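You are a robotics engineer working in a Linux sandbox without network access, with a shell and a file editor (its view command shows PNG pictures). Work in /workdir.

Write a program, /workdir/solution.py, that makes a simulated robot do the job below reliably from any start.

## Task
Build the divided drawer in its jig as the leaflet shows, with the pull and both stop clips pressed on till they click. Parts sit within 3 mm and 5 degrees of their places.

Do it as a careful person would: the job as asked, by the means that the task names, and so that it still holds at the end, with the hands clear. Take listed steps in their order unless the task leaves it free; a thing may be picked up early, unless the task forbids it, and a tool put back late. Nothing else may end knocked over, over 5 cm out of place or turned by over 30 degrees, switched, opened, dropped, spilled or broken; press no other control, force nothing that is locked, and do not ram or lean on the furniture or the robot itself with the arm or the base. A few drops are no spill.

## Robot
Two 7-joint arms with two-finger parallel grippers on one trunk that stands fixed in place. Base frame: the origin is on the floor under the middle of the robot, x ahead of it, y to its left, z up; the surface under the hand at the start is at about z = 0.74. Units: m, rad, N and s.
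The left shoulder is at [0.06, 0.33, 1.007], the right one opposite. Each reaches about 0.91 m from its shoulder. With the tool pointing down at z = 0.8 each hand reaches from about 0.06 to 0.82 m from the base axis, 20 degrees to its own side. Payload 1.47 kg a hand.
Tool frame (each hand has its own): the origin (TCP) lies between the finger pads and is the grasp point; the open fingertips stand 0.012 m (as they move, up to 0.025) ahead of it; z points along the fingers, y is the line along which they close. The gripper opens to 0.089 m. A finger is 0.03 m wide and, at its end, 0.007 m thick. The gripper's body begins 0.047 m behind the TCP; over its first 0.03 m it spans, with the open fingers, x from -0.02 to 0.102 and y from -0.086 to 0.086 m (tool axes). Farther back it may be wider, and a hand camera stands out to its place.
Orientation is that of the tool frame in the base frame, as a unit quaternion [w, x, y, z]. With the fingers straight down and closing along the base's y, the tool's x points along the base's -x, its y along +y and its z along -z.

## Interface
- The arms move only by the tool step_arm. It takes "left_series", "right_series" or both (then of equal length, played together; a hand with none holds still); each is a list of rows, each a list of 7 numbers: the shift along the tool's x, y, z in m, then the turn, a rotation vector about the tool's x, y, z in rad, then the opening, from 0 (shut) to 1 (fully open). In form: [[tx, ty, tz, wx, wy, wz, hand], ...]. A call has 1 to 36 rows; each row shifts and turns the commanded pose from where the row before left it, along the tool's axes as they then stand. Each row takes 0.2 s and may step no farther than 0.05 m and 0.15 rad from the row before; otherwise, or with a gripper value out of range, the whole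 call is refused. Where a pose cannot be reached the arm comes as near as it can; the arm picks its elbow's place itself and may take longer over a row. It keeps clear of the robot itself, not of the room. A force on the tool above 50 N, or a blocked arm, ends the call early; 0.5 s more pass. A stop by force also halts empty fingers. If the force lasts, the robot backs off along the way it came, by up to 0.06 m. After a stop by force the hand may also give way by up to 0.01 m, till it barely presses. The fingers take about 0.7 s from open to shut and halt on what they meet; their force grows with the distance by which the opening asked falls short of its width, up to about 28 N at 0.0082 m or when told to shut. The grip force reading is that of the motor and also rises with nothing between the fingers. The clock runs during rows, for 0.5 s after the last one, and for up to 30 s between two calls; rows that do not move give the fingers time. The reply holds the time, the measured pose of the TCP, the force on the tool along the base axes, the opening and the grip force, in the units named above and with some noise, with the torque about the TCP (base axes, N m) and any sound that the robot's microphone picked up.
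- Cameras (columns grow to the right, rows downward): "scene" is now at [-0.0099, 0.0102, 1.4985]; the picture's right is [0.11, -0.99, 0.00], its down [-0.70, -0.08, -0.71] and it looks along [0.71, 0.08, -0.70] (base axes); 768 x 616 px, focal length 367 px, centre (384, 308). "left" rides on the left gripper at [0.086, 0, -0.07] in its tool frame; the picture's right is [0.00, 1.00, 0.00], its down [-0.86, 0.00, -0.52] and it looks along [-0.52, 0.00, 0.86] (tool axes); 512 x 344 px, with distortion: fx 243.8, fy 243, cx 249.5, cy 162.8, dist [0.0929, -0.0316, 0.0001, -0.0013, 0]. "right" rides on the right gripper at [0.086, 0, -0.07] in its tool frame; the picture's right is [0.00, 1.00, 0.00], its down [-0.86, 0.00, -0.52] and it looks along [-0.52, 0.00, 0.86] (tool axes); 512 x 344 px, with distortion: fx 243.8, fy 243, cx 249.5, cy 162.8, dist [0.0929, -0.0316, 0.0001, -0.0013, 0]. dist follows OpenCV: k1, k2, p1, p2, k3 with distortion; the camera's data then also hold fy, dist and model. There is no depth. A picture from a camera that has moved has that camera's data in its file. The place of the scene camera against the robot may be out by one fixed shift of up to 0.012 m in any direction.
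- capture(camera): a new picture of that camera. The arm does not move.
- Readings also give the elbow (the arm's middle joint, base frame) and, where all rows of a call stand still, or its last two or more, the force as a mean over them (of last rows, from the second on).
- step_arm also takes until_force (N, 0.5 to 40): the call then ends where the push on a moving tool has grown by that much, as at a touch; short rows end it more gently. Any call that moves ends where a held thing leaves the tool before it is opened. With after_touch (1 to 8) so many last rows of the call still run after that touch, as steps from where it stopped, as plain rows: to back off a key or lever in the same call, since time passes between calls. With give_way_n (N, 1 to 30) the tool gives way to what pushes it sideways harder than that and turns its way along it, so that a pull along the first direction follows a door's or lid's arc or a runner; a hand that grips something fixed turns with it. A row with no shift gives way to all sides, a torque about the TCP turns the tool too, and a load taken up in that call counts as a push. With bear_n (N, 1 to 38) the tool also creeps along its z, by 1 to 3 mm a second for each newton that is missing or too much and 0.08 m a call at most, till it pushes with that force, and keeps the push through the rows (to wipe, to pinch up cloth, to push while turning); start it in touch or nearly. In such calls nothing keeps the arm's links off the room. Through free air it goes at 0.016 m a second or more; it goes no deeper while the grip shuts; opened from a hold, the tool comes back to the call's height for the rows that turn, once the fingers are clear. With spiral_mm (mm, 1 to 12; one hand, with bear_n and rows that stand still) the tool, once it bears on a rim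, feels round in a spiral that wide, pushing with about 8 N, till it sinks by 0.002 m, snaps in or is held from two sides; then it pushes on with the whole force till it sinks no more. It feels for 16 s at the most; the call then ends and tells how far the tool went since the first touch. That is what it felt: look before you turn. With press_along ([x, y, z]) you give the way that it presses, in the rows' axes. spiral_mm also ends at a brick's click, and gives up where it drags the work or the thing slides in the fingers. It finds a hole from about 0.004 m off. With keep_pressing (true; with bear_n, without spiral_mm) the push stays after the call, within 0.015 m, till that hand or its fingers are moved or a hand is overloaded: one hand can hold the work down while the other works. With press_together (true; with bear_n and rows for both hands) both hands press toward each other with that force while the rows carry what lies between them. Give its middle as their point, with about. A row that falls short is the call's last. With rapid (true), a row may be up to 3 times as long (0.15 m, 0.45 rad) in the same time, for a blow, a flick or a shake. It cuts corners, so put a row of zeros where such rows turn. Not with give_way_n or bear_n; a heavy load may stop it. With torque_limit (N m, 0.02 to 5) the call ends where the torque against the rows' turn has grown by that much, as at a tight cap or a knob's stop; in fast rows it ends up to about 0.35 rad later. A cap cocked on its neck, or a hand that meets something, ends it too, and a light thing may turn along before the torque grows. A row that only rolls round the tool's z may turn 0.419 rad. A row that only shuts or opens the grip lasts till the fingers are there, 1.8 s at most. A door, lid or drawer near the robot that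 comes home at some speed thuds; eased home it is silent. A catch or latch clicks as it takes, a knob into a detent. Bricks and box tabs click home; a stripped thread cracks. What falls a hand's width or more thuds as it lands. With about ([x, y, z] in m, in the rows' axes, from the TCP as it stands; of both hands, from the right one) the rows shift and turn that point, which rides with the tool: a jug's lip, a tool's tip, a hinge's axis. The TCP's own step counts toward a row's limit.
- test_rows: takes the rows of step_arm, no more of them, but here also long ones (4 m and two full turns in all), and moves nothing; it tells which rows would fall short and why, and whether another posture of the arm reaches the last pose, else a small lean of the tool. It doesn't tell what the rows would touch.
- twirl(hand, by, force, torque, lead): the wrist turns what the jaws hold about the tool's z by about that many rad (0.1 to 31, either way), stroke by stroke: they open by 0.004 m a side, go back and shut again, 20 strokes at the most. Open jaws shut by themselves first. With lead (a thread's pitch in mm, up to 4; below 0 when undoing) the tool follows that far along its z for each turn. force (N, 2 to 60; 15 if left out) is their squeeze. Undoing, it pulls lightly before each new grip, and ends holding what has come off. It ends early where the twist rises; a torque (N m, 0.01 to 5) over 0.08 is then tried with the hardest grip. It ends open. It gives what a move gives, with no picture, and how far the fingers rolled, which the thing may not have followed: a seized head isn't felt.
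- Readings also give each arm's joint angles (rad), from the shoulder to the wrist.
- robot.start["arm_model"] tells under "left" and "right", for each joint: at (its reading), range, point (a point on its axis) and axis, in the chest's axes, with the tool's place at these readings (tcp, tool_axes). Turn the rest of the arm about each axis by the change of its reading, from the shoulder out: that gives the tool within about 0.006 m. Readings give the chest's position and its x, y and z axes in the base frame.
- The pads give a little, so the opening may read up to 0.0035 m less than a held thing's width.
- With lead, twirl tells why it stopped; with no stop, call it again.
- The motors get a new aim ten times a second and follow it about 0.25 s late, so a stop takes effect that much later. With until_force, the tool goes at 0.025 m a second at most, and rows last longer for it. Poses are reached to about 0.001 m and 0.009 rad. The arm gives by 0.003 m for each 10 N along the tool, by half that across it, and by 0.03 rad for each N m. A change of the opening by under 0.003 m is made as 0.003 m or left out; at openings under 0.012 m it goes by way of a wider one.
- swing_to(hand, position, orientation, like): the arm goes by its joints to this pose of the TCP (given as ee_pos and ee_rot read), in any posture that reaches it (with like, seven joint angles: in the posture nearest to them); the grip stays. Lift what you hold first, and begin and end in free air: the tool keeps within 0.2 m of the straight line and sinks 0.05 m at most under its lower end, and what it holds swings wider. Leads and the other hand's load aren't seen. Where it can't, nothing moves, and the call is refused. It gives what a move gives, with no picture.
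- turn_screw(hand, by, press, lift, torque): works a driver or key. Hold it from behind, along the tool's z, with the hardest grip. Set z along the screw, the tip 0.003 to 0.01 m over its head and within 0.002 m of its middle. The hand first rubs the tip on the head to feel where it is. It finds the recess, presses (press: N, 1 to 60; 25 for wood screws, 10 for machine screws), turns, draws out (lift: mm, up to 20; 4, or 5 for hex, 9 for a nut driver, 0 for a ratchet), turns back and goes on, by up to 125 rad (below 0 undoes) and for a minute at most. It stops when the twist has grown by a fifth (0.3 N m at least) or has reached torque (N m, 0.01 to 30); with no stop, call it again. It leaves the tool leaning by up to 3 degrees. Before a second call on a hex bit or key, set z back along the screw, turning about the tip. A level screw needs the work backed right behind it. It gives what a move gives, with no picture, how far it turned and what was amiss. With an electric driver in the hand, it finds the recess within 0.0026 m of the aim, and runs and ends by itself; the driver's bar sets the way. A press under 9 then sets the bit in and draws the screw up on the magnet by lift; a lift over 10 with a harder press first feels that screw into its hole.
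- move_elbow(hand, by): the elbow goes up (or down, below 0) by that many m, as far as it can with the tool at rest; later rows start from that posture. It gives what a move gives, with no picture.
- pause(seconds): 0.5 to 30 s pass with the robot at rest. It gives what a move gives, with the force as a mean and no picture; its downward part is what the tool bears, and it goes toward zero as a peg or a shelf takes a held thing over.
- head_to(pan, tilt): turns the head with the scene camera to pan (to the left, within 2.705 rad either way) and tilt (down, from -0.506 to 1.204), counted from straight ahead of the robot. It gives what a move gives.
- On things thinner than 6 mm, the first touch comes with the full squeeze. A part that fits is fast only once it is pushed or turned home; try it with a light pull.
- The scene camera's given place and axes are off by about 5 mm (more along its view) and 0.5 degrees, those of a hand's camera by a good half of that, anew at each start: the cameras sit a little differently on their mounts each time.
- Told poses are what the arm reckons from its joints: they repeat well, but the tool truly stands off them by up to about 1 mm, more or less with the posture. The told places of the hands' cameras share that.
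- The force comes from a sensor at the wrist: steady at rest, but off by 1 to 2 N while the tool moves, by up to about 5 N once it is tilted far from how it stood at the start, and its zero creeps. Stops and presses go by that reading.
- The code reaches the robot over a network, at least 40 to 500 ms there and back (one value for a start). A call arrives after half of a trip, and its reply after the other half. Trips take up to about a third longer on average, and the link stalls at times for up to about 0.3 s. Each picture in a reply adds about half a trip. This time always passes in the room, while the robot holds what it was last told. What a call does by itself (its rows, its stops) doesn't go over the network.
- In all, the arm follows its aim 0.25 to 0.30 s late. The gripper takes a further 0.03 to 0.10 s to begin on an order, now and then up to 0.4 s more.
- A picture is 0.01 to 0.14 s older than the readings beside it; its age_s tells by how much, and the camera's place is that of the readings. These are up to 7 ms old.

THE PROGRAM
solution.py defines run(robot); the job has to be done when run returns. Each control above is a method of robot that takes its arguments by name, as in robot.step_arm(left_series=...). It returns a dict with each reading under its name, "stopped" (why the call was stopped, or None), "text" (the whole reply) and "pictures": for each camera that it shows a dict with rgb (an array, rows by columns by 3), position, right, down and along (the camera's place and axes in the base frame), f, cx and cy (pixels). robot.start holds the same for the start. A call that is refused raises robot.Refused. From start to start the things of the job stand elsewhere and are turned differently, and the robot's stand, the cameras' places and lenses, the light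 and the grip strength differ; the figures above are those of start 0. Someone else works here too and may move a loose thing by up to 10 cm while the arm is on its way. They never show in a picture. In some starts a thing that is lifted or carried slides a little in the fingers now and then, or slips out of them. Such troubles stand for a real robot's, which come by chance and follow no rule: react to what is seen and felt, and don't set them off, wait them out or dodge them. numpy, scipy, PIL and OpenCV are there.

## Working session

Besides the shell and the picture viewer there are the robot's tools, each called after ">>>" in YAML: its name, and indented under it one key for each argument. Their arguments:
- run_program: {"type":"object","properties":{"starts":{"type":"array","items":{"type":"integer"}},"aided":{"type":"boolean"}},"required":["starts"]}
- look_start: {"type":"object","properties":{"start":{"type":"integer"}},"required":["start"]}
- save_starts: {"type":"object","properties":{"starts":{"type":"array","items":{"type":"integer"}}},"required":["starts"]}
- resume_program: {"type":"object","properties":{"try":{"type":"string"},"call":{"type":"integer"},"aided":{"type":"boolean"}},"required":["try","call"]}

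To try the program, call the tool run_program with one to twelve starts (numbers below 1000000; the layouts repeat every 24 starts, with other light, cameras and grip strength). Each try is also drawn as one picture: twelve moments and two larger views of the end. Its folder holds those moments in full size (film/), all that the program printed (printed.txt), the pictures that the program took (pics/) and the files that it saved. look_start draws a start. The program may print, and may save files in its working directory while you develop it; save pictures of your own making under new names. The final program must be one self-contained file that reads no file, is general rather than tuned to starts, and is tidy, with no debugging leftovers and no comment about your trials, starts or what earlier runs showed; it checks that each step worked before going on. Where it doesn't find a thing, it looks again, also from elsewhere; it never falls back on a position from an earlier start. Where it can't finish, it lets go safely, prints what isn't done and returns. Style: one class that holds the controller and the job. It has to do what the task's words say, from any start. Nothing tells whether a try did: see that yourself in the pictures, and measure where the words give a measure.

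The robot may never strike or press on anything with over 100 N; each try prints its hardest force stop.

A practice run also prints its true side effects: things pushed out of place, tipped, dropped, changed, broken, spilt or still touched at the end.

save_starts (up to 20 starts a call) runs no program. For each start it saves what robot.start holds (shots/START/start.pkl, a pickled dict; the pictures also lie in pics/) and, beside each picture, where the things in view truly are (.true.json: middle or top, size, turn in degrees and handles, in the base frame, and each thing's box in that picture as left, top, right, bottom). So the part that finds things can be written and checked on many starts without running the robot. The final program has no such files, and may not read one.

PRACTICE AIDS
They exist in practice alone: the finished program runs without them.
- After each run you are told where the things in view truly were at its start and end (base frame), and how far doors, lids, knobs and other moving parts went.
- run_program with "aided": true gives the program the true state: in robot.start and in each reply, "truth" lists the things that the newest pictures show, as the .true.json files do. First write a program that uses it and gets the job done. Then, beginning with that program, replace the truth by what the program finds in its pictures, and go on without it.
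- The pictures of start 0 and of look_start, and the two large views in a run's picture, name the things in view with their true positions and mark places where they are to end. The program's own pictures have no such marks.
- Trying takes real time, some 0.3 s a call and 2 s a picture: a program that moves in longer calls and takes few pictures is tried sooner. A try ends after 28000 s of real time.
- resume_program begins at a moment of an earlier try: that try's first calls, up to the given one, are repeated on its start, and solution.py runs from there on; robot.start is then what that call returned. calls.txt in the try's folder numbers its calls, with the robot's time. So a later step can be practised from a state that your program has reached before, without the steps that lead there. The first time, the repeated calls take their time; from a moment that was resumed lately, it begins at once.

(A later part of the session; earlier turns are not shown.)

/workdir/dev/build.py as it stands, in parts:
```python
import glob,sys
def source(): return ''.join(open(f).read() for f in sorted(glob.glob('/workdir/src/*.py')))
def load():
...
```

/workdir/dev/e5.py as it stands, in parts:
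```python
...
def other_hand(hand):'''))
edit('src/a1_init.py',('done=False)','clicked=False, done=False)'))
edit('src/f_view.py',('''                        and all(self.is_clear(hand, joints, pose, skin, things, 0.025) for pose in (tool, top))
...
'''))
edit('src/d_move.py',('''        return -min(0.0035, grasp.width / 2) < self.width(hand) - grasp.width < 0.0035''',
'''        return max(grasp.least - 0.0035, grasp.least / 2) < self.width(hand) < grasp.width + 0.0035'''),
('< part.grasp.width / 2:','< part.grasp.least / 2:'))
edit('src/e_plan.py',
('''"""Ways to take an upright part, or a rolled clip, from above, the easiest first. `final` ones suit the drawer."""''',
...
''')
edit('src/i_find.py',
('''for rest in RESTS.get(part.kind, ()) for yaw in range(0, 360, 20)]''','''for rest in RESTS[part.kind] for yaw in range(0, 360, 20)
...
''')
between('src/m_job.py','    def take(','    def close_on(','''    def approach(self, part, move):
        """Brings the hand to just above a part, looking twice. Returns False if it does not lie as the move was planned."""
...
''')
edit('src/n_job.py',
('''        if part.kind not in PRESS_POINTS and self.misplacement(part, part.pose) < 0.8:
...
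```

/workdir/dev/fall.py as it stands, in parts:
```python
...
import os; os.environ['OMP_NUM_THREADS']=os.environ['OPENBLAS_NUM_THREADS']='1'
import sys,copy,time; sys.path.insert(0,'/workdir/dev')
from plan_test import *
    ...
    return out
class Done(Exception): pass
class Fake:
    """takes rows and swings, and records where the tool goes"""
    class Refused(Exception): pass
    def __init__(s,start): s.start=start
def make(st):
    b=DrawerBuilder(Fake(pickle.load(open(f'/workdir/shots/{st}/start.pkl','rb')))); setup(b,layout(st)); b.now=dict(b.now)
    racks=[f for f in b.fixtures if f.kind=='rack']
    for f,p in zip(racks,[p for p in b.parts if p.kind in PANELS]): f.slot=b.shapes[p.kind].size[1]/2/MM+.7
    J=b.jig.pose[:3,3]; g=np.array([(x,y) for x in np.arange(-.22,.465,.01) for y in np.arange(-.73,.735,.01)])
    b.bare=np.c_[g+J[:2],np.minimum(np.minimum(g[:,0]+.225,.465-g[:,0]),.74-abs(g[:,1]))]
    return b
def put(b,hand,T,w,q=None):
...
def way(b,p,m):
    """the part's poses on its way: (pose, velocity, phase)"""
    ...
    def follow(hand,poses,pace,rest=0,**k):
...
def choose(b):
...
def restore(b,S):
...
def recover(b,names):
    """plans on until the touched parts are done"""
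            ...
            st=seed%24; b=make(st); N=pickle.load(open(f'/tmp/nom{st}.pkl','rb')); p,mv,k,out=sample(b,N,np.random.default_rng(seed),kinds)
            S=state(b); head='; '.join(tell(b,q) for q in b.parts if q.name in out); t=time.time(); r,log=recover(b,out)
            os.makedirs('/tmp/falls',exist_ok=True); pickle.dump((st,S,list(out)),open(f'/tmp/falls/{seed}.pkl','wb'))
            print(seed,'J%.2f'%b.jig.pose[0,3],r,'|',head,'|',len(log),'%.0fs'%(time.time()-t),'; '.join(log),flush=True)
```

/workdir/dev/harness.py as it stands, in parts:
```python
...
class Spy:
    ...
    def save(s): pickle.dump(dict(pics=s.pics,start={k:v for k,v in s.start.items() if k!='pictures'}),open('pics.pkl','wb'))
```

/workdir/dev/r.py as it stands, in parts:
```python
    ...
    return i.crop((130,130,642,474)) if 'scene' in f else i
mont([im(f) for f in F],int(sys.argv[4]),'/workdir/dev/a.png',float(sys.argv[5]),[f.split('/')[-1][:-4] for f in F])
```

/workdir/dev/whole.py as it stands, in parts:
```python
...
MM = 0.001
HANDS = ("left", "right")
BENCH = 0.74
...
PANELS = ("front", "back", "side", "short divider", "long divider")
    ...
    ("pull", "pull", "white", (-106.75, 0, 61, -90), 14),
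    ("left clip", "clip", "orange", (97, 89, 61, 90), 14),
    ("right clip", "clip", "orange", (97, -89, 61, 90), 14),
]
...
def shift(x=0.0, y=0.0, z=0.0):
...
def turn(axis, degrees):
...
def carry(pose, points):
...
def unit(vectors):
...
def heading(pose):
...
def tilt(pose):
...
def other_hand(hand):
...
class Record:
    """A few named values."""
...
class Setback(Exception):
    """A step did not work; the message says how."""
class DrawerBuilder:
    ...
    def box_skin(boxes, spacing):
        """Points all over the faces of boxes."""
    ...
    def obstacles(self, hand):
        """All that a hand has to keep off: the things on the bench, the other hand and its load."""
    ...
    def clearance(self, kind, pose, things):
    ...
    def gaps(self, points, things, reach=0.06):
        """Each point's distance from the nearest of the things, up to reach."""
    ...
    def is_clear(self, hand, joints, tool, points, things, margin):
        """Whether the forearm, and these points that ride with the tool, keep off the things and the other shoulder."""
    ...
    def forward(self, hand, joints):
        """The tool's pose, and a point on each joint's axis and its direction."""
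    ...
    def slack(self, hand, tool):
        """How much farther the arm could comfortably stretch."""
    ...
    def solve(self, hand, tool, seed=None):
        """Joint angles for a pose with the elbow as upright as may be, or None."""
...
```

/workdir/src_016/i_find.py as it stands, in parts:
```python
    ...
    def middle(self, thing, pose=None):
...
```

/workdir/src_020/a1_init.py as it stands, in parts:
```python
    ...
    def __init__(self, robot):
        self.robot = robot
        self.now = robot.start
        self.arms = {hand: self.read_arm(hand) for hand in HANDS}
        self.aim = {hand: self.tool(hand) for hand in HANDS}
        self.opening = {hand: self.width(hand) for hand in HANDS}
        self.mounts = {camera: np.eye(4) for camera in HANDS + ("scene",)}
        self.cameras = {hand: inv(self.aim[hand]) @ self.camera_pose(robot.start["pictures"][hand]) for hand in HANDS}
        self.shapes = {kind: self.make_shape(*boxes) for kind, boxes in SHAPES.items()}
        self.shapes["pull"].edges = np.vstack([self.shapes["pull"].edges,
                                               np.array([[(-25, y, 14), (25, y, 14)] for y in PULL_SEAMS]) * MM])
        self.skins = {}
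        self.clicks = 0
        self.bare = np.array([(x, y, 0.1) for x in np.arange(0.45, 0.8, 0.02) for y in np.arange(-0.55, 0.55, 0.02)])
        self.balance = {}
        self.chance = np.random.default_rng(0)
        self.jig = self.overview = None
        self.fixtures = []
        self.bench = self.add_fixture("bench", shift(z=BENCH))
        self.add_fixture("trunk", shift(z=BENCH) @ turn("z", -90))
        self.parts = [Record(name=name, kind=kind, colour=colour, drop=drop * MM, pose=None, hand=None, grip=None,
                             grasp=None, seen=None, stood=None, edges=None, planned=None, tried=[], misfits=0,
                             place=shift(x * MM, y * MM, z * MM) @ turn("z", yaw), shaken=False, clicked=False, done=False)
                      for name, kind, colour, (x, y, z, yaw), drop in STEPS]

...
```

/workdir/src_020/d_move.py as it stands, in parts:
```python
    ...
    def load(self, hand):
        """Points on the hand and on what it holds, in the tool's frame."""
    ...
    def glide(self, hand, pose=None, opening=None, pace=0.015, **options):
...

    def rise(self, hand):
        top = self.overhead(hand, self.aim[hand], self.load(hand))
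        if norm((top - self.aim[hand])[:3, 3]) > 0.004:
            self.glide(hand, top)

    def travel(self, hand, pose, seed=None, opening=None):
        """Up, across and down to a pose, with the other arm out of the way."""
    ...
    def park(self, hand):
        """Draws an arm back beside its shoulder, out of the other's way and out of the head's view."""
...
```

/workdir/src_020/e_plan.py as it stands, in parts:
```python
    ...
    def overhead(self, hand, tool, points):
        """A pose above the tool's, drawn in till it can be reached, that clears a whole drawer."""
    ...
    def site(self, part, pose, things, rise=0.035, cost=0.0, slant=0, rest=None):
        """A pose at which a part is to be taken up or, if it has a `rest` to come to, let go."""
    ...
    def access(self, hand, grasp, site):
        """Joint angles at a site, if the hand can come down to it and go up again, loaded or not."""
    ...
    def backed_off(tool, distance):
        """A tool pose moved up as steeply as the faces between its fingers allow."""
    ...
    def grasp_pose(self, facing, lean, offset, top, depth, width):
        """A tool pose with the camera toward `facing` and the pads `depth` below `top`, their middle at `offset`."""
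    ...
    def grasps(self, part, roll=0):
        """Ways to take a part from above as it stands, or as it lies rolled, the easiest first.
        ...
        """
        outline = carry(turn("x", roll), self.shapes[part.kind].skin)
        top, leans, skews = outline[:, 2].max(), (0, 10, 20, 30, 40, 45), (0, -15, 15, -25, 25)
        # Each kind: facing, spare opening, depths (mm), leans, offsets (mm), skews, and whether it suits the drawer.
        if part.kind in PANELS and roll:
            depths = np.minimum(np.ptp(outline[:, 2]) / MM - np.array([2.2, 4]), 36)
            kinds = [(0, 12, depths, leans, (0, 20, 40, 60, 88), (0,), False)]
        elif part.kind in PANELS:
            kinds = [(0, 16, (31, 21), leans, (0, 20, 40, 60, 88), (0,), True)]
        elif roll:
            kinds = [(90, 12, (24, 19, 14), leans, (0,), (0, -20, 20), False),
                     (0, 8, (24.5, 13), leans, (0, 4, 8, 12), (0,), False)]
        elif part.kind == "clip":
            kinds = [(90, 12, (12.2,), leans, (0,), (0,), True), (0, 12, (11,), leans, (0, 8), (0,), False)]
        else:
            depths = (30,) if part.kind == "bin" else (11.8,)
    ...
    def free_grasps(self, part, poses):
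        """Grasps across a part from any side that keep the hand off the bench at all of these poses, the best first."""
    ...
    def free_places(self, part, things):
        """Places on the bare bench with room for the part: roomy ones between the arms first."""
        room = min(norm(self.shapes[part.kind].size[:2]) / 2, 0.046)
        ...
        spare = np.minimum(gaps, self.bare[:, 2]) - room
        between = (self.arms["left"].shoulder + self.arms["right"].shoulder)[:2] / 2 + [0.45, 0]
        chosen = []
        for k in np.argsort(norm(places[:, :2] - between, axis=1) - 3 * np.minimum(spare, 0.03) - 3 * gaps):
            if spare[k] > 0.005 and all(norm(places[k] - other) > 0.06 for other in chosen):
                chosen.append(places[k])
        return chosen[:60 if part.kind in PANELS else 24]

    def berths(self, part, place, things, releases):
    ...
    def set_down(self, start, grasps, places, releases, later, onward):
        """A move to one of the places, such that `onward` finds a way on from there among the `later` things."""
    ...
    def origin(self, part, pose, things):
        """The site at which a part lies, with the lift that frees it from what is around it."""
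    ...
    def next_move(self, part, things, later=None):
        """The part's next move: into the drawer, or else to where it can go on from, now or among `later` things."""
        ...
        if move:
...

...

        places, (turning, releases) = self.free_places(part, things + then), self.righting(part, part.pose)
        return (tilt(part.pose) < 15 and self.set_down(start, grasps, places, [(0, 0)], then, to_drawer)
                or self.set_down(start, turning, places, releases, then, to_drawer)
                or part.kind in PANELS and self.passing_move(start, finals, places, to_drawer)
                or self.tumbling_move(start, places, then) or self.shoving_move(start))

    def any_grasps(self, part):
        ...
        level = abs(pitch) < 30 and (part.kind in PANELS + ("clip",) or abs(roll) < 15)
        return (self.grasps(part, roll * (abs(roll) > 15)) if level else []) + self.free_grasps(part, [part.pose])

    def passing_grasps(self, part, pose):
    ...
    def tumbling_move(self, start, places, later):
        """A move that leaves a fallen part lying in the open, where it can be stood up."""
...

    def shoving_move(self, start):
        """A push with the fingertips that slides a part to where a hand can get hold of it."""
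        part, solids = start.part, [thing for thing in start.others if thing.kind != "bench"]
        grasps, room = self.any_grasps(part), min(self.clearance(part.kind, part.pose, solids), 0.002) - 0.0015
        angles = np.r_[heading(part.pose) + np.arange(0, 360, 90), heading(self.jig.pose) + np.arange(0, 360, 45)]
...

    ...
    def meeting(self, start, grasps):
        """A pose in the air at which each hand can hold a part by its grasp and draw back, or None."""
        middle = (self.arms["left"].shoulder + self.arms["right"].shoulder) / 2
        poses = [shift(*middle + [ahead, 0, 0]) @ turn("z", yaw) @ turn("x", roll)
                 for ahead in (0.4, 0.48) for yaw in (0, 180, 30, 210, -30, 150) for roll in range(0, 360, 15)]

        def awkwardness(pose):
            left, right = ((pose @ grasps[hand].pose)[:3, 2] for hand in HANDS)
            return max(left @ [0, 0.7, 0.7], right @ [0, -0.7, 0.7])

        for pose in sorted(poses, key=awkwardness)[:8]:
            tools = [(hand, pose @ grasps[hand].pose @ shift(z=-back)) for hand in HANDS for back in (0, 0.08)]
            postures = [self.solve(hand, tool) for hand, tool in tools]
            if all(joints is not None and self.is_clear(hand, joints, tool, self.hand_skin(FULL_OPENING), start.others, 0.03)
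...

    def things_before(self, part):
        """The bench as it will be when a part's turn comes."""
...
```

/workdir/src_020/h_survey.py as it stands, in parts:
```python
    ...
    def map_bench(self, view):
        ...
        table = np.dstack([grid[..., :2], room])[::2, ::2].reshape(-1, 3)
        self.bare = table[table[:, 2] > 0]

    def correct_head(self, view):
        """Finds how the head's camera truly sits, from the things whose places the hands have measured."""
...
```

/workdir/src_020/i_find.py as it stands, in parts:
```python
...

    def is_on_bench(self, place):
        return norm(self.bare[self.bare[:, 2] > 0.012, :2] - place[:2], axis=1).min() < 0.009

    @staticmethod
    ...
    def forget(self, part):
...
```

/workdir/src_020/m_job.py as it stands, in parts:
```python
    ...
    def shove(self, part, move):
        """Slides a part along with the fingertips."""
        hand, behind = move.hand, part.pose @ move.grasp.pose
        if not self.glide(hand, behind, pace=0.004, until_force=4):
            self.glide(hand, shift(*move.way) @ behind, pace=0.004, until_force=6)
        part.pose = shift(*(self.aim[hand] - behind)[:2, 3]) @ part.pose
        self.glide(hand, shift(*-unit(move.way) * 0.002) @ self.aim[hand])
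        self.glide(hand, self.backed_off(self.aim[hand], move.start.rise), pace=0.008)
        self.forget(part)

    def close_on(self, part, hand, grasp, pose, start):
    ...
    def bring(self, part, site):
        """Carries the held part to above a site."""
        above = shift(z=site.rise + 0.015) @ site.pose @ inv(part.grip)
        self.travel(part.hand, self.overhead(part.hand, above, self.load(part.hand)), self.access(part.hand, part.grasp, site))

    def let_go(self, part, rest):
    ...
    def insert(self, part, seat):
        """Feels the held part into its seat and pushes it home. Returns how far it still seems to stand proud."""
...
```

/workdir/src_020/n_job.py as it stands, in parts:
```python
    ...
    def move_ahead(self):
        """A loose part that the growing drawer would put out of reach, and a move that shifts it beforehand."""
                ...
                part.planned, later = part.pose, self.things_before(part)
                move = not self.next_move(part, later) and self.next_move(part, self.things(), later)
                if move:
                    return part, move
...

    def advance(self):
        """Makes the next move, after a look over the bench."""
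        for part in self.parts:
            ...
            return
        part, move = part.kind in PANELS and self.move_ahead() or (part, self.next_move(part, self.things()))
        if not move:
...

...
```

```bash
cd /workdir && cat dev/ed.py && cat > /tmp/e6.py <<'E'
import sys; sys.path.insert(0,'/workdir/dev')
from ed import *
import re
def sub(f,a,b):
    p='/workdir/src/'+f; s=open(p).read(); assert s.count(a)==1,(f,s.count(a),a[:60]); open(p,'w').write(s.replace(a,b))
sub('d_move.py','''    def rise(self, hand):
''','''    def lines(self, part, end):
        """Lines over the bench from a held part to a place. A small one had best go round the drawer, and off the rim."""
        start, (x, y, _) = self.middle(part, self.aim[part.hand] @ part.grip), carry(inv(self.jig.pose), end[None])[0]
        ring = carry(self.jig.pose, np.array(list(itertools.product((-0.155, x, 0.16), (-0.205, y, 0.205), [0]))))
        found = []
        for count in range(1 if part.kind in PANELS else 3):
            for corners in itertools.permutations(ring, count):
                points = np.array([start, *corners, end]) * [1, 1, 0]
                lengths = np.cumsum([0, *norm(np.diff(points, axis=0), axis=1)])
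                line = np.transpose([np.interp(np.linspace(0, lengths[-1], 60), lengths, values) for values in points.T])
                over = (np.abs(carry(inv(self.jig.pose), line)[:, :2]) < [0.115, 0.16]).all(1)
                risk = lengths[-1] * np.mean(1 + 10 * over + 5 * (self.rim_distance(line) < 0.06)) + 0.02 * count
                found.append(Record(places=line, length=lengths[-1], risk=risk))
        return sorted(found, key=lambda line: line.risk)

    def skim(self, part, line, end, haste):
        """Tool poses that take a held part along a line just above all things, or None.

        The tool turns as on the way to the posture `end`, and has done so after a share 1 / `haste` of the line.
        """
        hand, margin = part.hand, 0.018 + self.shapes[part.kind].size[0] / 30
        joints, points, things, tools = self.joints(hand), self.load(hand), self.obstacles(hand), []
        for share in np.linspace(0, 1, int(max(line.length / 0.015, haste * np.abs(end - joints).max() / 0.13)) + 2):
            tool = self.forward(hand, joints + min(haste * share, 1) * (end - joints))[0]
            tool[:3, 3] += line.places[round(59 * share)] - self.middle(part, tool @ part.grip)
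            tool[2, 3] += BENCH + 0.03 - carry(tool, points)[:, 2].min()
            for _ in range(7):
                while self.gaps(carry(tool, points), things, margin).min() < margin:
                    tool[2, 3] += 0.006
                if self.slack(hand, tool) >= 0:
                    break
                tool[:2, 3] += unit((self.arms[hand].shoulder - tool[:3, 3])[:2]) * 0.005
            tools.append(tool)
        for tool, height in zip(tools, ndimage.maximum_filter1d([tool[2, 3] for tool in tools], 3)):
            tool[2, 3], before = height, joints
            joints = self.solve(hand, tool, before)
            if (joints is None or np.abs(joints - before).max() > 0.7
                    or not self.is_clear(hand, joints, tool, points, things, margin - 0.006)):
                return None
        return tools if np.abs(joints - end).max() < 1 else None

    def rise(self, hand):
''')
sub('m_job.py','''        """Carries the held part to above a site."""
        above = shift(z=site.rise + 0.015) @ site.pose @ inv(part.grip)
        self.travel(part.hand, self.overhead(part.hand, above, self.load(part.hand)), self.access(part.hand, part.grasp, site))
''','''        """Carries the held part to above a site: low, so that it has not far to fall, or else high over all things."""
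        hand, end = part.hand, self.access(part.hand, part.grasp, site)
        self.park(other_hand(hand))
        lines = [] if end is None else self.lines(part, self.middle(part, site.pose))[:12]
        poses = next(filter(None, (self.skim(part, line, end, haste) for line in lines for haste in (1, 2))), None)
        if poses is None:
            self.travel(hand, self.overhead(hand, shift(z=site.rise + 0.015) @ site.pose @ inv(part.grip), self.load(hand)), end)
        elif self.follow(hand, poses, 0.02, rest=1):
            raise Setback(f"the {hand} arm was stopped on its way")
''')
sub('i_find.py','''    def is_on_bench(self, place):
        return norm(self.bare[self.bare[:, 2] > 0.012, :2] - place[:2], axis=1).min() < 0.009
''','''    def rim_distance(self, places):
        return self.bare[self.bare_tree.query(places[..., :2])[1], 2]

    def is_on_bench(self, place):
        return self.rim_distance(place) > 0.0105
''')
sub('h_survey.py','''        self.bare = table[table[:, 2] > 0]
''','''        self.bare = table[table[:, 2] > 0]
        self.bare_tree = cKDTree(self.bare[:, :2])
''')
sub('a1_init.py','self.jig = self.overview = None','self.jig = self.overview = self.bare_tree = None')
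sub('e_plan.py','''        """Places on the bare bench with room for the part: roomy ones between the arms first."""''',
'''        """Places on the bare bench with room for the part: first those that are roomy, far from the rim and on its way."""''')
sub('e_plan.py','''        between = (self.arms["left"].shoulder + self.arms["right"].shoulder)[:2] / 2 + [0.45, 0]
        chosen = []
        for k in np.argsort(norm(places[:, :2] - between, axis=1) - 3 * np.minimum(spare, 0.03) - 3 * gaps):
            if spare[k] > 0.005 and all(norm(places[k] - other) > 0.06 for other in chosen):
                chosen.append(places[k])
        return chosen[:60 if part.kind in PANELS else 24]
''','''        reach = np.min([norm((places - arm.shoulder)[:, :2], axis=1) for arm in self.arms.values()], axis=0)
        costs = (norm(places - (self.jig.pose @ part.place)[:3, 3], axis=1) + 3 * np.maximum(reach - 0.6, 0)
                 - 3 * np.minimum(gaps, room + 0.06) - 5 * np.minimum(self.bare[:, 2], 0.11))
        chosen = []
        for k in np.argsort(costs):
            if spare[k] > 0.005 and all(norm(places[k] - other) > 0.05 for other in chosen):
                chosen.append(places[k])
                if len(chosen) == (80 if part.kind in PANELS else 50):
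                    break
        return chosen
''')
sub('e_plan.py','''        middle = (self.arms["left"].shoulder + self.arms["right"].shoulder) / 2
        poses = [shift(*middle + [ahead, 0, 0]) @ turn("z", yaw) @ turn("x", roll)
                 for ahead in (0.4, 0.48) for yaw in (0, 180, 30, 210, -30, 150) for roll in range(0, 360, 15)]

        def awkwardness(pose):
            left, right = ((pose @ grasps[hand].pose)[:3, 2] for hand in HANDS)
            return max(left @ [0, 0.7, 0.7], right @ [0, -0.7, 0.7])

        for pose in sorted(poses, key=awkwardness)[:8]:
''','''        middle = (self.arms["left"].shoulder + self.arms["right"].shoulder) / 2
        ahead = max(self.jig.pose[0, 3] - 0.06, middle[0] + 0.42)
        spins = [turn("z", yaw) @ turn("x", roll) for yaw in (0, 180, 30, 210, -30, 150) for roll in range(0, 360, 15)]

        def awkwardness(spin):
            left, right = ((spin @ grasps[hand].pose)[:3, 2] for hand in HANDS)
            return max(left @ [0, 0.7, 0.7], right @ [0, -0.7, 0.7])

        for back, height, spin in itertools.product((0, 0.05), (0.15, 0.21), sorted(spins, key=awkwardness)[:4]):
            pose = shift(ahead - back, middle[1], BENCH + height) @ spin @ shift(*-self.shapes[start.part.kind].middle)
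''')
sub('n_job.py','''    def advance(self):
''','''    def choose(self):
        """The part to move next, and its move. What hinders the next one in turn, where it lies or belongs, goes aside."""
        part = next(part for part in self.parts if not part.done)
        ahead = part.kind in PANELS and self.move_ahead()
        if ahead:
            return ahead
        move = self.next_move(part, self.things())
        if not move or sum(tried.taking for tried in part.tried) > 1:
            for other in self.parts:
                if not (other.done or other is part) and any(self.clearance(part.kind, pose, [other]) < 0.025
                                                             for pose in (part.pose, self.jig.pose @ part.place)):
                    aside = self.next_move(other, self.things(), self.things_before(other))
                    if aside:
                        return other, aside
        return part, move or self.shoving_move(self.origin(part, part.pose, self.things(but=part)))

    def advance(self):
''')
sub('n_job.py','part, move = part.kind in PANELS and self.move_ahead() or (part, self.next_move(part, self.things()))','part, move = self.choose()')
sub('n_job.py','''                move = not self.next_move(part, later) and self.next_move(part, self.things(), later)
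''','''                move = not self.next_move(part, later) and (self.next_move(part, self.things(), later) or self.shoving_move(part))
''')
sub('n_job.py','self.shoving_move(self.origin(part, part.pose, self.things(but=part)))','self.shoving_move(part)')
sub('e_plan.py','or self.tumbling_move(start, places, then) or self.shoving_move(start))','or self.tumbling_move(start, places, then))')
sub('e_plan.py','''    def shoving_move(self, start):
        """A push with the fingertips that slides a part to where a hand can get hold of it."""
        part, solids = start.part, [thing for thing in start.others if thing.kind != "bench"]
''','''    def shoving_move(self, part):
        """A push with the fingertips that slides a part to where a hand can get hold of it."""
        start = self.origin(part, part.pose, self.things(but=part))
        solids = [thing for thing in start.others if thing.kind != "bench"]
''')
sub('e_plan.py','tilt(part.pose) < 15 and self.set_down(start, grasps,','tilt(part.pose) < 50 and self.set_down(start, grasps,')
sub('e_plan.py','''            kinds = [(0, 16, (31, 21), leans, (0, 20, 40, 60, 88), (0,), True)]
''','''            kinds = [(0, 16, (31, 21), leans, (0, 20, 40, 60, 88), (0,), True), (0, 6, (14,), leans, (0, 40), (0,), False)]
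''')
sub('e_plan.py','''        return (self.grasps(part, roll * (abs(roll) > 15)) if level else []) + self.free_grasps(part, [part.pose])
''','''        return ((self.grasps(part, roll * (abs(roll) > 15)) if level else []) + self.free_grasps(part, [part.pose])
                + ([] if part.kind in PANELS else self.pinches(part)))

    def pinches(self, part):
        """Grasps from above on a small part, however it lies. It will turn in the fingers as they shut."""
        skin, found = carry(part.pose, self.box_skin(self.shapes[part.kind].cells, 0.003)), []
        for facing, depth in itertools.product(heading(self.jig.pose) + np.arange(0, 360, 22.5), (0.016, 0.012, 0.008)):
            points = skin @ turn("z", facing)[:3, :3]
            top = points[:, 2].max()
            between = points[points[:, 2] > top - depth]
            low, high = between.min(0), between.max(0)
            base, width = inv(part.pose) @ turn("z", facing) @ shift(*(low + high)[:2] / 2), (high - low)[1]
            for lean, offset, spare in itertools.product((0, 15, 30, 45, -15), (0, 7, -7), (12, 5)) if width < 0.075 else ():
                pose = base @ self.grasp_pose(0, lean, offset * MM, top, depth, width)
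                found.append(Record(pose=pose, approach=pose, width=width, opening=width + spare * MM, least=0.007,
                                    cost=4 + abs(lean) / 40 + abs(offset) / 10 - depth / 0.01 - spare / 10))
        return sorted(found, key=lambda grasp: grasp.cost)
''')
sub('m_job.py','''        hand, behind = move.hand, part.pose @ move.grasp.pose
''','''        hand, behind = move.hand, part.pose @ move.grasp.pose
''')
sub('m_job.py','''        part.pose = shift(*(self.aim[hand] - behind)[:2, 3]) @ part.pose
        self.glide(hand, shift(*-unit(move.way) * 0.002) @ self.aim[hand])
        self.glide(hand, self.backed_off(self.aim[hand], move.start.rise), pace=0.008)
        self.forget(part)
''','''        way = (self.aim[hand] - behind)[:2, 3]
        part.pose = shift(*way) @ part.pose
        self.glide(hand, shift(*-unit(move.way) * 0.002) @ self.aim[hand])
        self.glide(hand, self.backed_off(self.aim[hand], move.start.rise), pace=0.008)
        self.forget(part)
        if norm(way) < 0.02:
            raise Setback(f"the {part.name} does not budge")
''')
E
python3 /tmp/e6.py && sed -i 's/    return b$/    b.bare_tree=cKDTree(b.bare[:,:2]); return b/' dev/fall.py && sed -i 's/^\(    g=np.array.*b.bare=np.c_.*0.1)\]\|    g=np.array.*b.bare=np.c_.*,.1)\]\)$/\1; b.bare_tree=cKDTree(b.bare[:,:2])/' dev/data.py && grep -n bare_tree dev/*.py | grep -v whole | cut -c1-60
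(timeout 570 python3 dev/fall.py plan $(seq 0 2 22) > /tmp/n0.txt 2>&1 &) ; timeout 570 python3 dev/fall.py plan $(seq 1 2 23) > /tmp/n1.txt 2>&1; cat /tmp/n0.txt /tmp/n1.txt | sed 's/ tilt119>2.>0/F/g; s/ tilt119>119>119//g; s/left clip/lc/g; s/right clip/rc/g; s/ [LR][-0-9skew>]*w[0-9]*@/@/g' | cut -c1-330
```

```text
def edit(p,*pairs):
    p='/workdir/'+p; s=open(p).read()
    for a,b in pairs:
        assert a in s,(p,a); s=s.replace(a,b)
    open(p,'w').write(s)
def between(p,a,b,new):
    p='/workdir/'+p; s=open(p).read(); i=s.index(a); j=s.index(b,i) if b else len(s); open(p,'w').write(s[:i]+new+s[j:])
dev/data.py:32:    g=np.array([(x,y) for x in np.arange(-.22
dev/fall.py:40:    b.bare_tree=cKDTree(b.bare[:,:2]); return
0 17 31s blue bin@37,-450; lc@-121,280F; rc@-134,-210F
2 17 28s lc@-110,198; lc@-122,221F; rc@-121,-230F
4 18 47s green bin@-153,207; lc@-110,193; lc@-122,221F; rc@51,-400F
6 17 17s yellow bin@138,249; lc@140,264F; rc@151,-260F
8 18 41s lc@-165,199; green bin@-128,-315; lc@-134,200F; rc@-133,-210F
10 16 10s lc@140,264F; rc@178,-171F
12 17 22s green bin@-133,220; lc@-128,210F; rc@-130,-221F
14 18 16s lc@111,218; lc@110,241F; rc@172,-230; rc@180,-248F
16 17 32s lc@-109,198; lc@-134,200F; rc@-134,-210F
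18 20 33s green bin@-141,213; blue bin@-61,-468; lc@-109,199; lc@-133,200F; rc@-113,-211; rc@-134,-210F
20 17 28s lc@-114,250; lc@100,234F; rc@101,-230F
22 16 15s lc@96,230F; rc@126,-240F
1 17 18s lc@110,218; lc@110,243F; rc@190,-224F
3 18 31s lc@194,200; lc@190,224F; rc@166,-230; rc@170,-248F
5 17 32s pull@-110,-216; lc@-121,220F; rc@-134,-210F
7 17 40s lc@190,224F; rc@131,-228; rc@140,-248F
9 18 31s blue bin@-120,-241; lc@-113,199; lc@-131,212F; rc@-134,-210F
11 18 37s blue bin@-120,-221; lc@-120,241; lc@-129,211F; rc@-134,-210F
13 19 26s green bin@-145,220; blue bin@-121,-221; lc@-118,209; lc@-134,200F; rc@-134,-210F
15 19 42s green bin@-120,-220; yellow bin@-121,-222; pull@-113,-214; lc@-130,211F; rc@-134,-210F
17 18 31s blue bin@-121,-248; lc@-114,203; lc@-131,212F; rc@-134,-210F
19 18 34s green bin@-137,220; blue bin@-81,-468; lc@-129,200F; rc@-133,-210F
21 18 31s pull@-110,-210; lc@-116,211 tilt99>119>119; lc@-122,221F; rc@-121,-230F
23 17 29s blue bin@29,-430; lc@-122,221F; rc@-121,-230F
```

```bash
cd /workdir && python3 - <<'E'
s=open('dev/fall.py').read()
s=s.replace("r,log=recover(b,out)\n","signal.alarm(int(os.environ.get('LIMIT',40)))\n            try: r,log=recover(b,out)\n            except Done: r,log='SLOW',[]\n            signal.alarm(0)\n")
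s=s.replace("class Done(Exception): pass","class Done(Exception): pass\nimport signal\ndef bell(*a): raise Done\nsignal.signal(signal.SIGALRM,bell)")
open('dev/fall.py','w').write(s)
E
rm -rf /tmp/falls; (python3 dev/fall.py 0 150 > /tmp/f0.txt 2>&1 &) ; python3 dev/fall.py 150 300 > /tmp/f1.txt 2>&1; cat /tmp/f0.txt /tmp/f1.txt | wc -l
```

```text
Still running in the background as job /tmp/bash_jobs.1000/797a06d81146 (pid 13253).
```

```bash
cd /workdir; cat /tmp/f0.txt /tmp/f1.txt | wc -l; cat /tmp/f0.txt /tmp/f1.txt | grep -v ' ok |' | sed 's/NONE [^|]*|/NONE |/; s/  */ /g' | cut -c1-210; cat /tmp/f0.txt /tmp/f1.txt | grep -c SHOVE;  cat /tmp/f0.txt /tmp/f1.txt | grep -c PASS
```

```text
300
21 J0.66 LOOP | left short divider@[-3. 48. 66.] r-1 p20 y-3; left clip@[ 84. -181. 10.] r119 p0 y-103 | 10 9s left short divider L1>20w8@-42,549 tilt20>0>0; left short divider L0; far long divider L10; near lo
28 J0.61 SLOW | blue bin@[ 62. -89. 38.] r90 p-0 y-90 | 0 40s 
38 J0.46 SLOW | right short divider@[ -5. -176. 17.] r-46 p-0 y0 | 0 40s 
65 J0.66 SLOW | right side@[ -25. -242. 48.] r78 p11 y-137 | 0 40s 
74 J0.66 SLOW | right side@[ 22. -295. 36.] r-108 p7 y-141 | 0 40s 
89 J0.66 NONE | left clip@[145. 142. 10.] r-119 p0 y116 | 0 9s 
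97 J0.41 SLOW | left side@[ -1. -194. 27.] r-42 p0 y-180 | 0 40s 
114 J0.66 LOOP | right side@[ 7. -352. 23.] r-114 p4 y-172; yellow bin@[ 95. -398. 22.] r-0 p0 y-178 | 10 39s right side R4>4w61@-50,-450 tilt114>114>90; right side R0>0w61@-50,-450 tilt90>90>90; right side R0>
116 J0.56 SLOW | left side@[-18. 163. 41.] r-32 p7 y173 | 0 40s 
157 J0.71 SLOW | back@[97. 27. 49.] r-0 p-3 y90 | 0 40s 
163 J0.71 SLOW | green bin@[ 164. -159. 22.] r0 p-0 y128 | 0 40s 
172 J0.61 SLOW | right side@[ 32. -265. 39.] r-97 p17 y-124 | 0 40s 
202 J0.46 SLOW | left side@[ -4. -170. 30.] r28 p-0 y180 | 0 40s 
212 J0.56 SLOW | back@[ 3. 276. 53.] r-69 p0 y179 | 0 40s 
213 J0.66 SLOW | right side@[ 34. -249. 46.] r-95 p15 y-107; left clip@[ 84. -181. 10.] r119 p0 y-103 | 0 40s 
227 J0.71 SLOW | near long divider@[-34. 182. 61.] r77 p-19 y-54 | 0 40s 
259 J0.71 SLOW | right side@[ -25. -239. 49.] r78 p11 y-136 | 0 40s 
290 J0.66 LOOP | right short divider@[ -10. -188. 18.] r-136 p-0 y0 | 10 35s right short divider R44>44w8@-120,-577 tilt136>136>90; right short divider R0>0w42@-110,-560 tilt90>90>90; right short divider R0>0w4
296 J0.71 SLOW | back@[ 8. 172. 46.] r-99 p-5 y153 | 0 40s 
297 J0.71 LOOP | right side@[ 4. -347. 24.] r-129 p-0 y-180 | 10 40s right side R-51>-51w12@-59,-402 tilt129>129>90; right side R0>0w61@-70,-420 tilt90>90>90; right side R0>0w61@-70,-420 tilt90>90>90; right sid
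2
60
```

```bash
cd /workdir && cat > dev/show.py <<'E'
import sys; sys.path.insert(0,'/workdir/dev')
from fall import *
def case(seed):
    st,S,names=pickle.load(open(f'/tmp/falls/{seed}.pkl','rb')); b=make(st); restore(b,S); return b,names
def render(b,names,eye,size=(400,300)):
    c=np.mean([b.middle(p) for p in b.parts if p.name in names][:1],0); eye=c+np.array(eye); z=unit(c-eye); x=unit(np.cross(z,[0,0,1])); y=np.cross(z,x)
    u,v=np.meshgrid(np.arange(size[0])-size[0]/2,np.arange(size[1])-size[1]/2); R=(z+u[...,None]*x/520+v[...,None]*y/520).reshape(-1,3)
    D=np.full(len(R),9.); im=np.zeros((len(R),3))
    for t in b.things():
        if t.kind in('trunk','felt'): continue
        cells=b.shapes[t.kind].cells
        if t.kind=='rack': cells=np.array([(-65,65,-24,24,-4,0)]+[(a,a+20,p,q,0,18.5) for a in(-65,45) for p,q in((t.slot,24),(-24,-t.slot))])*MM
        col=(255,60,60) if t.name in names else dict(bench=(200,190,160),rack=(150,110,70),jig=(150,110,70),bottom=(120,150,150),leaflet=(240,240,240)).get(t.kind,(120,160,230))
        I=inv(t.pose); o=carry(I,eye[None])[0]; r=R@I[:3,:3].T+1e-12
        for cell in cells:
            e=(cell.reshape(3,2)-o[:,None])/r[:,:,None]; a=e.min(2); n=a.max(1); k=(n<e.max(2).min(1))&(n>0)&(n<D)
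            D[k]=n[k]; im[k]=np.outer(.55+.45*np.abs(t.pose[:3,:3].T@unit(np.array([.3,.5,.8])))[a[k].argmax(1)],col)
    return im.reshape(size[1],size[0],3).astype(np.uint8)
if sys.argv[0].endswith('show.py'):
    from PIL import Image; ims=[]
    for s in sys.argv[1:]:
        b,n=case(s); im=render(b,n,(-.36,-.05,.3),(340,250)); cv2.putText(im,s,(5,20),0,.6,(0,0,0),2); ims.append(im)
    ims+=[ims[0]*0]*(-len(ims)%4); Image.fromarray(np.vstack([np.hstack(ims[i:i+4]) for i in range(0,len(ims),4)])).save('/workdir/dev/a.png')
E
python3 dev/show.py 28 38 65 74 89 97 114 116 157 163 172 202 212 227 296 297
```

```text
(no output)
```

View /workdir/dev/a.png

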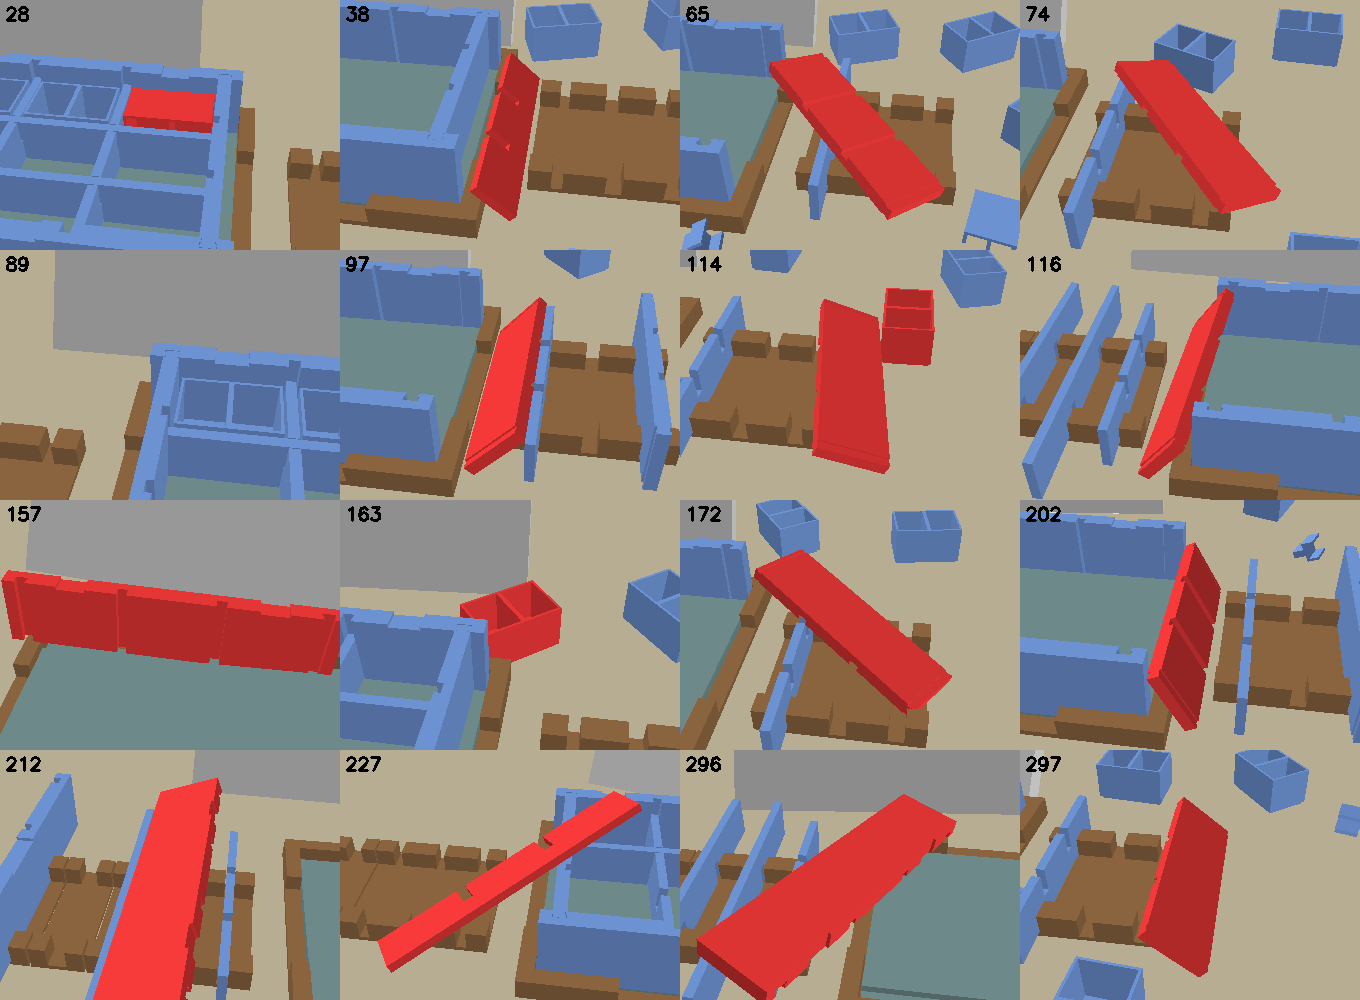

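```bash
cd /workdir && cat > dev/prof.py <<'E'
import sys; sys.path.insert(0,'/workdir/dev')
from show import *
def wrap(b,name,out,depth):
    f=getattr(b,name)
    def g(*a,**k):
        t=time.time(); depth.append(1)
        try: r=f(*a,**k)
        finally: depth.pop()
        if not depth: out.append('%s:%s %.0fs'%(name[:4],'-' if r is None else 'OK',time.time()-t))
        if name=='meeting': b.meet=getattr(b,'meet',0)+1
        return r
    setattr(b,name,g)
for s in sys.argv[1:]:
    b,names=case(s); out=[]; depth=[]
    for n in('set_down','passing_move','tumbling_move','shoving_move','meeting'): wrap(b,n,out,depth)
    signal.alarm(int(os.environ.get('LIMIT',120)))
    try: r,log=recover(b,names)
    except Done: r,log='SLOW',[]
    signal.alarm(0); print(s,r[:5],'meetings',getattr(b,'meet',0),' '.join(o for o in out if not o.endswith('- 0s'))[:260],'|','; '.join(log)[:200],flush=True)
E
(LIMIT=70 python3 dev/prof.py 65 74 114 172 38 97 157 163 > /tmp/p0.txt 2>&1 &); LIMIT=70 python3 dev/prof.py 227 296 297 212 116 202 89 28 > /tmp/p1.txt 2>&1; sleep 20; cat /tmp/p0.txt /tmp/p1.txt
```

```text
65 LOOP meetings 0 pass:- 5s tumb:OK 1s pass:- 3s tumb:OK 1s pass:- 3s tumb:OK 1s pass:- 3s tumb:OK 1s pass:- 3s tumb:OK 1s pass:- 3s tumb:OK 1s pass:- 3s tumb:OK 1s pass:- 3s tumb:OK 1s pass:- 3s tumb:OK 1s pass:- 3s tumb:OK 1s | right side R31o38>31w62@-146,-500 tilt79>79>90; right side R0>0w61@-100,-500 tilt90>90>90; right side R0>0w61@-100,-500 tilt90>90>90; right side R0>0w61@-100,-500 tilt90>90>90; right side R0>0w61@-100
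74 LOOP meetings 0 pass:- 5s tumb:OK 1s pass:- 3s tumb:OK 1s pass:- 3s tumb:OK 1s pass:- 3s tumb:OK 1s pass:- 3s tumb:OK 1s pass:- 3s tumb:OK 1s pass:- 3s tumb:OK 1s pass:- 3s tumb:OK 1s pass:- 3s tumb:OK 1s pass:- 3s tumb:OK 1s | right side R7>7w62@-111,-560 tilt108>108>90; right side R0>0w61@-110,-560 tilt90>90>90; right side R0>0w61@-110,-560 tilt90>90>90; right side R0>0w61@-110,-560 tilt90>90>90; right side R0>0w61@-110,-5
114 LOOP meetings 0 pass:- 3s tumb:OK 1s pass:- 3s tumb:OK 1s pass:- 3s tumb:OK 1s pass:- 3s tumb:OK 1s pass:- 3s tumb:OK 1s pass:- 3s tumb:OK 1s pass:- 3s tumb:OK 1s pass:- 3s tumb:OK 1s pass:- 3s tumb:OK 1s pass:- 3s tumb:OK 1s | right side R4>4w61@-50,-450 tilt114>114>90; right side R0>0w61@-50,-450 tilt90>90>90; right side R0>0w61@-50,-450 tilt90>90>90; right side R0>0w61@-50,-450 tilt90>90>90; right side R0>0w61@-50,-450 ti
172 LOOP meetings 0 pass:- 5s tumb:OK 1s pass:- 4s tumb:OK 1s pass:- 4s tumb:OK 1s pass:- 4s tumb:OK 1s pass:- 4s tumb:OK 1s pass:- 4s tumb:OK 1s pass:- 4s tumb:OK 1s pass:- 4s tumb:OK 1s pass:- 4s tumb:OK 1s pass:- 4s tumb:OK 1s | right side R27>27w62@-56,-453 tilt97>97>90; right side R0>0w61@-50,-450 tilt90>90>90; right side R0>0w61@-50,-450 tilt90>90>90; right side R0>0w61@-50,-450 tilt90>90>90; right side R0>0w61@-50,-450 ti
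38 SLOW meetings 0 set_:- 12s pass:- 3s tumb:- 4s | 
97 ok meetings 0 set_:- 6s pass:- 2s tumb:- 3s set_:- 8s pass:- 2s tumb:- 3s shov:OK 7s set_:OK 14s | left side SHOVE right lean0 by [-40.  -0.]; left side R42o78>5w12@121,-230 tilt42>0>0; left side R10
157 NONE  meetings 0 tumb:- 1s shov:- 44s | 
163 NONE  meetings 0 set_:- 2s tumb:- 3s shov:- 51s | 
227 LOOP meetings 0 pass:- 4s tumb:OK 1s pass:- 3s tumb:OK 0s pass:- 3s tumb:OK 0s pass:- 3s tumb:OK 0s pass:- 3s tumb:OK 0s pass:- 3s tumb:OK 0s pass:- 3s tumb:OK 0s pass:- 3s tumb:OK 0s pass:- 3s tumb:OK 0s pass:- 3s tumb:OK 0s | near long divider L-19>-19w43@-115,543 tilt77>77>90; near long divider L0>0w42@-110,540 tilt90>90>90; near long divider L0>0w42@-110,540 tilt90>90>90; near long divider L0>0w42@-110,540 tilt90>90>90; 
296 LOOP meetings 0 pass:- 6s tumb:OK 1s pass:- 5s tumb:OK 1s pass:- 5s tumb:OK 1s pass:- 5s tumb:OK 1s pass:- 5s tumb:OK 1s pass:- 5s tumb:OK 1s pass:- 5s tumb:OK 1s pass:- 5s tumb:OK 1s pass:- 5s tumb:OK 1s pass:- 5s tumb:OK 1s | back L5o-20>5w70@-88,530 tilt99>99>90; back L0>0w68@-70,540 tilt90>90>90; back L0>0w68@-70,540 tilt90>90>90; back L0>0w68@-70,540 tilt90>90>90; back L0>0w68@-70,540 tilt90>90>90; back L0>0w68@-70,540 
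297 LOOP meetings 0 pass:- 3s tumb:OK 1s pass:- 3s tumb:OK 1s pass:- 3s tumb:OK 1s pass:- 3s tumb:OK 1s pass:- 3s tumb:OK 1s pass:- 3s tumb:OK 1s pass:- 4s tumb:OK 1s pass:- 4s tumb:OK 1s pass:- 4s tumb:OK 1s pass:- 4s tumb:OK 1s | right side R-51>-51w12@-59,-402 tilt129>129>90; right side R0>0w61@-70,-420 tilt90>90>90; right side R0>0w61@-70,-420 tilt90>90>90; right side R0>0w61@-70,-420 tilt90>90>90; right side R0>0w61@-70,-42
212 ok meetings 11 pass:- 22s tumb:OK 3s pass:OK 17s | back L62o-150>60w68@177,550 tilt69>90>90; back PASS left lean0 w68 off30>-42; back R30s18
116 SLOW meetings 0 set_:- 1s set_:- 45s pass:- 10s tumb:OK 1s pass:- 2s tumb:OK 1s pass:- 2s tumb:OK 1s pass:- 2s tumb:OK 1s pass:- 2s tumb:OK 1s | 
202 SLOW meetings 0 set_:- 1s set_:- 48s pass:- 11s tumb:OK 1s pass:- 3s tumb:OK 1s pass:- 3s | 
89 NONE  meetings 0 tumb:- 1s shov:- 7s | 
28 SLOW meetings 0 set_:- 3s tumb:- 10s | 
```

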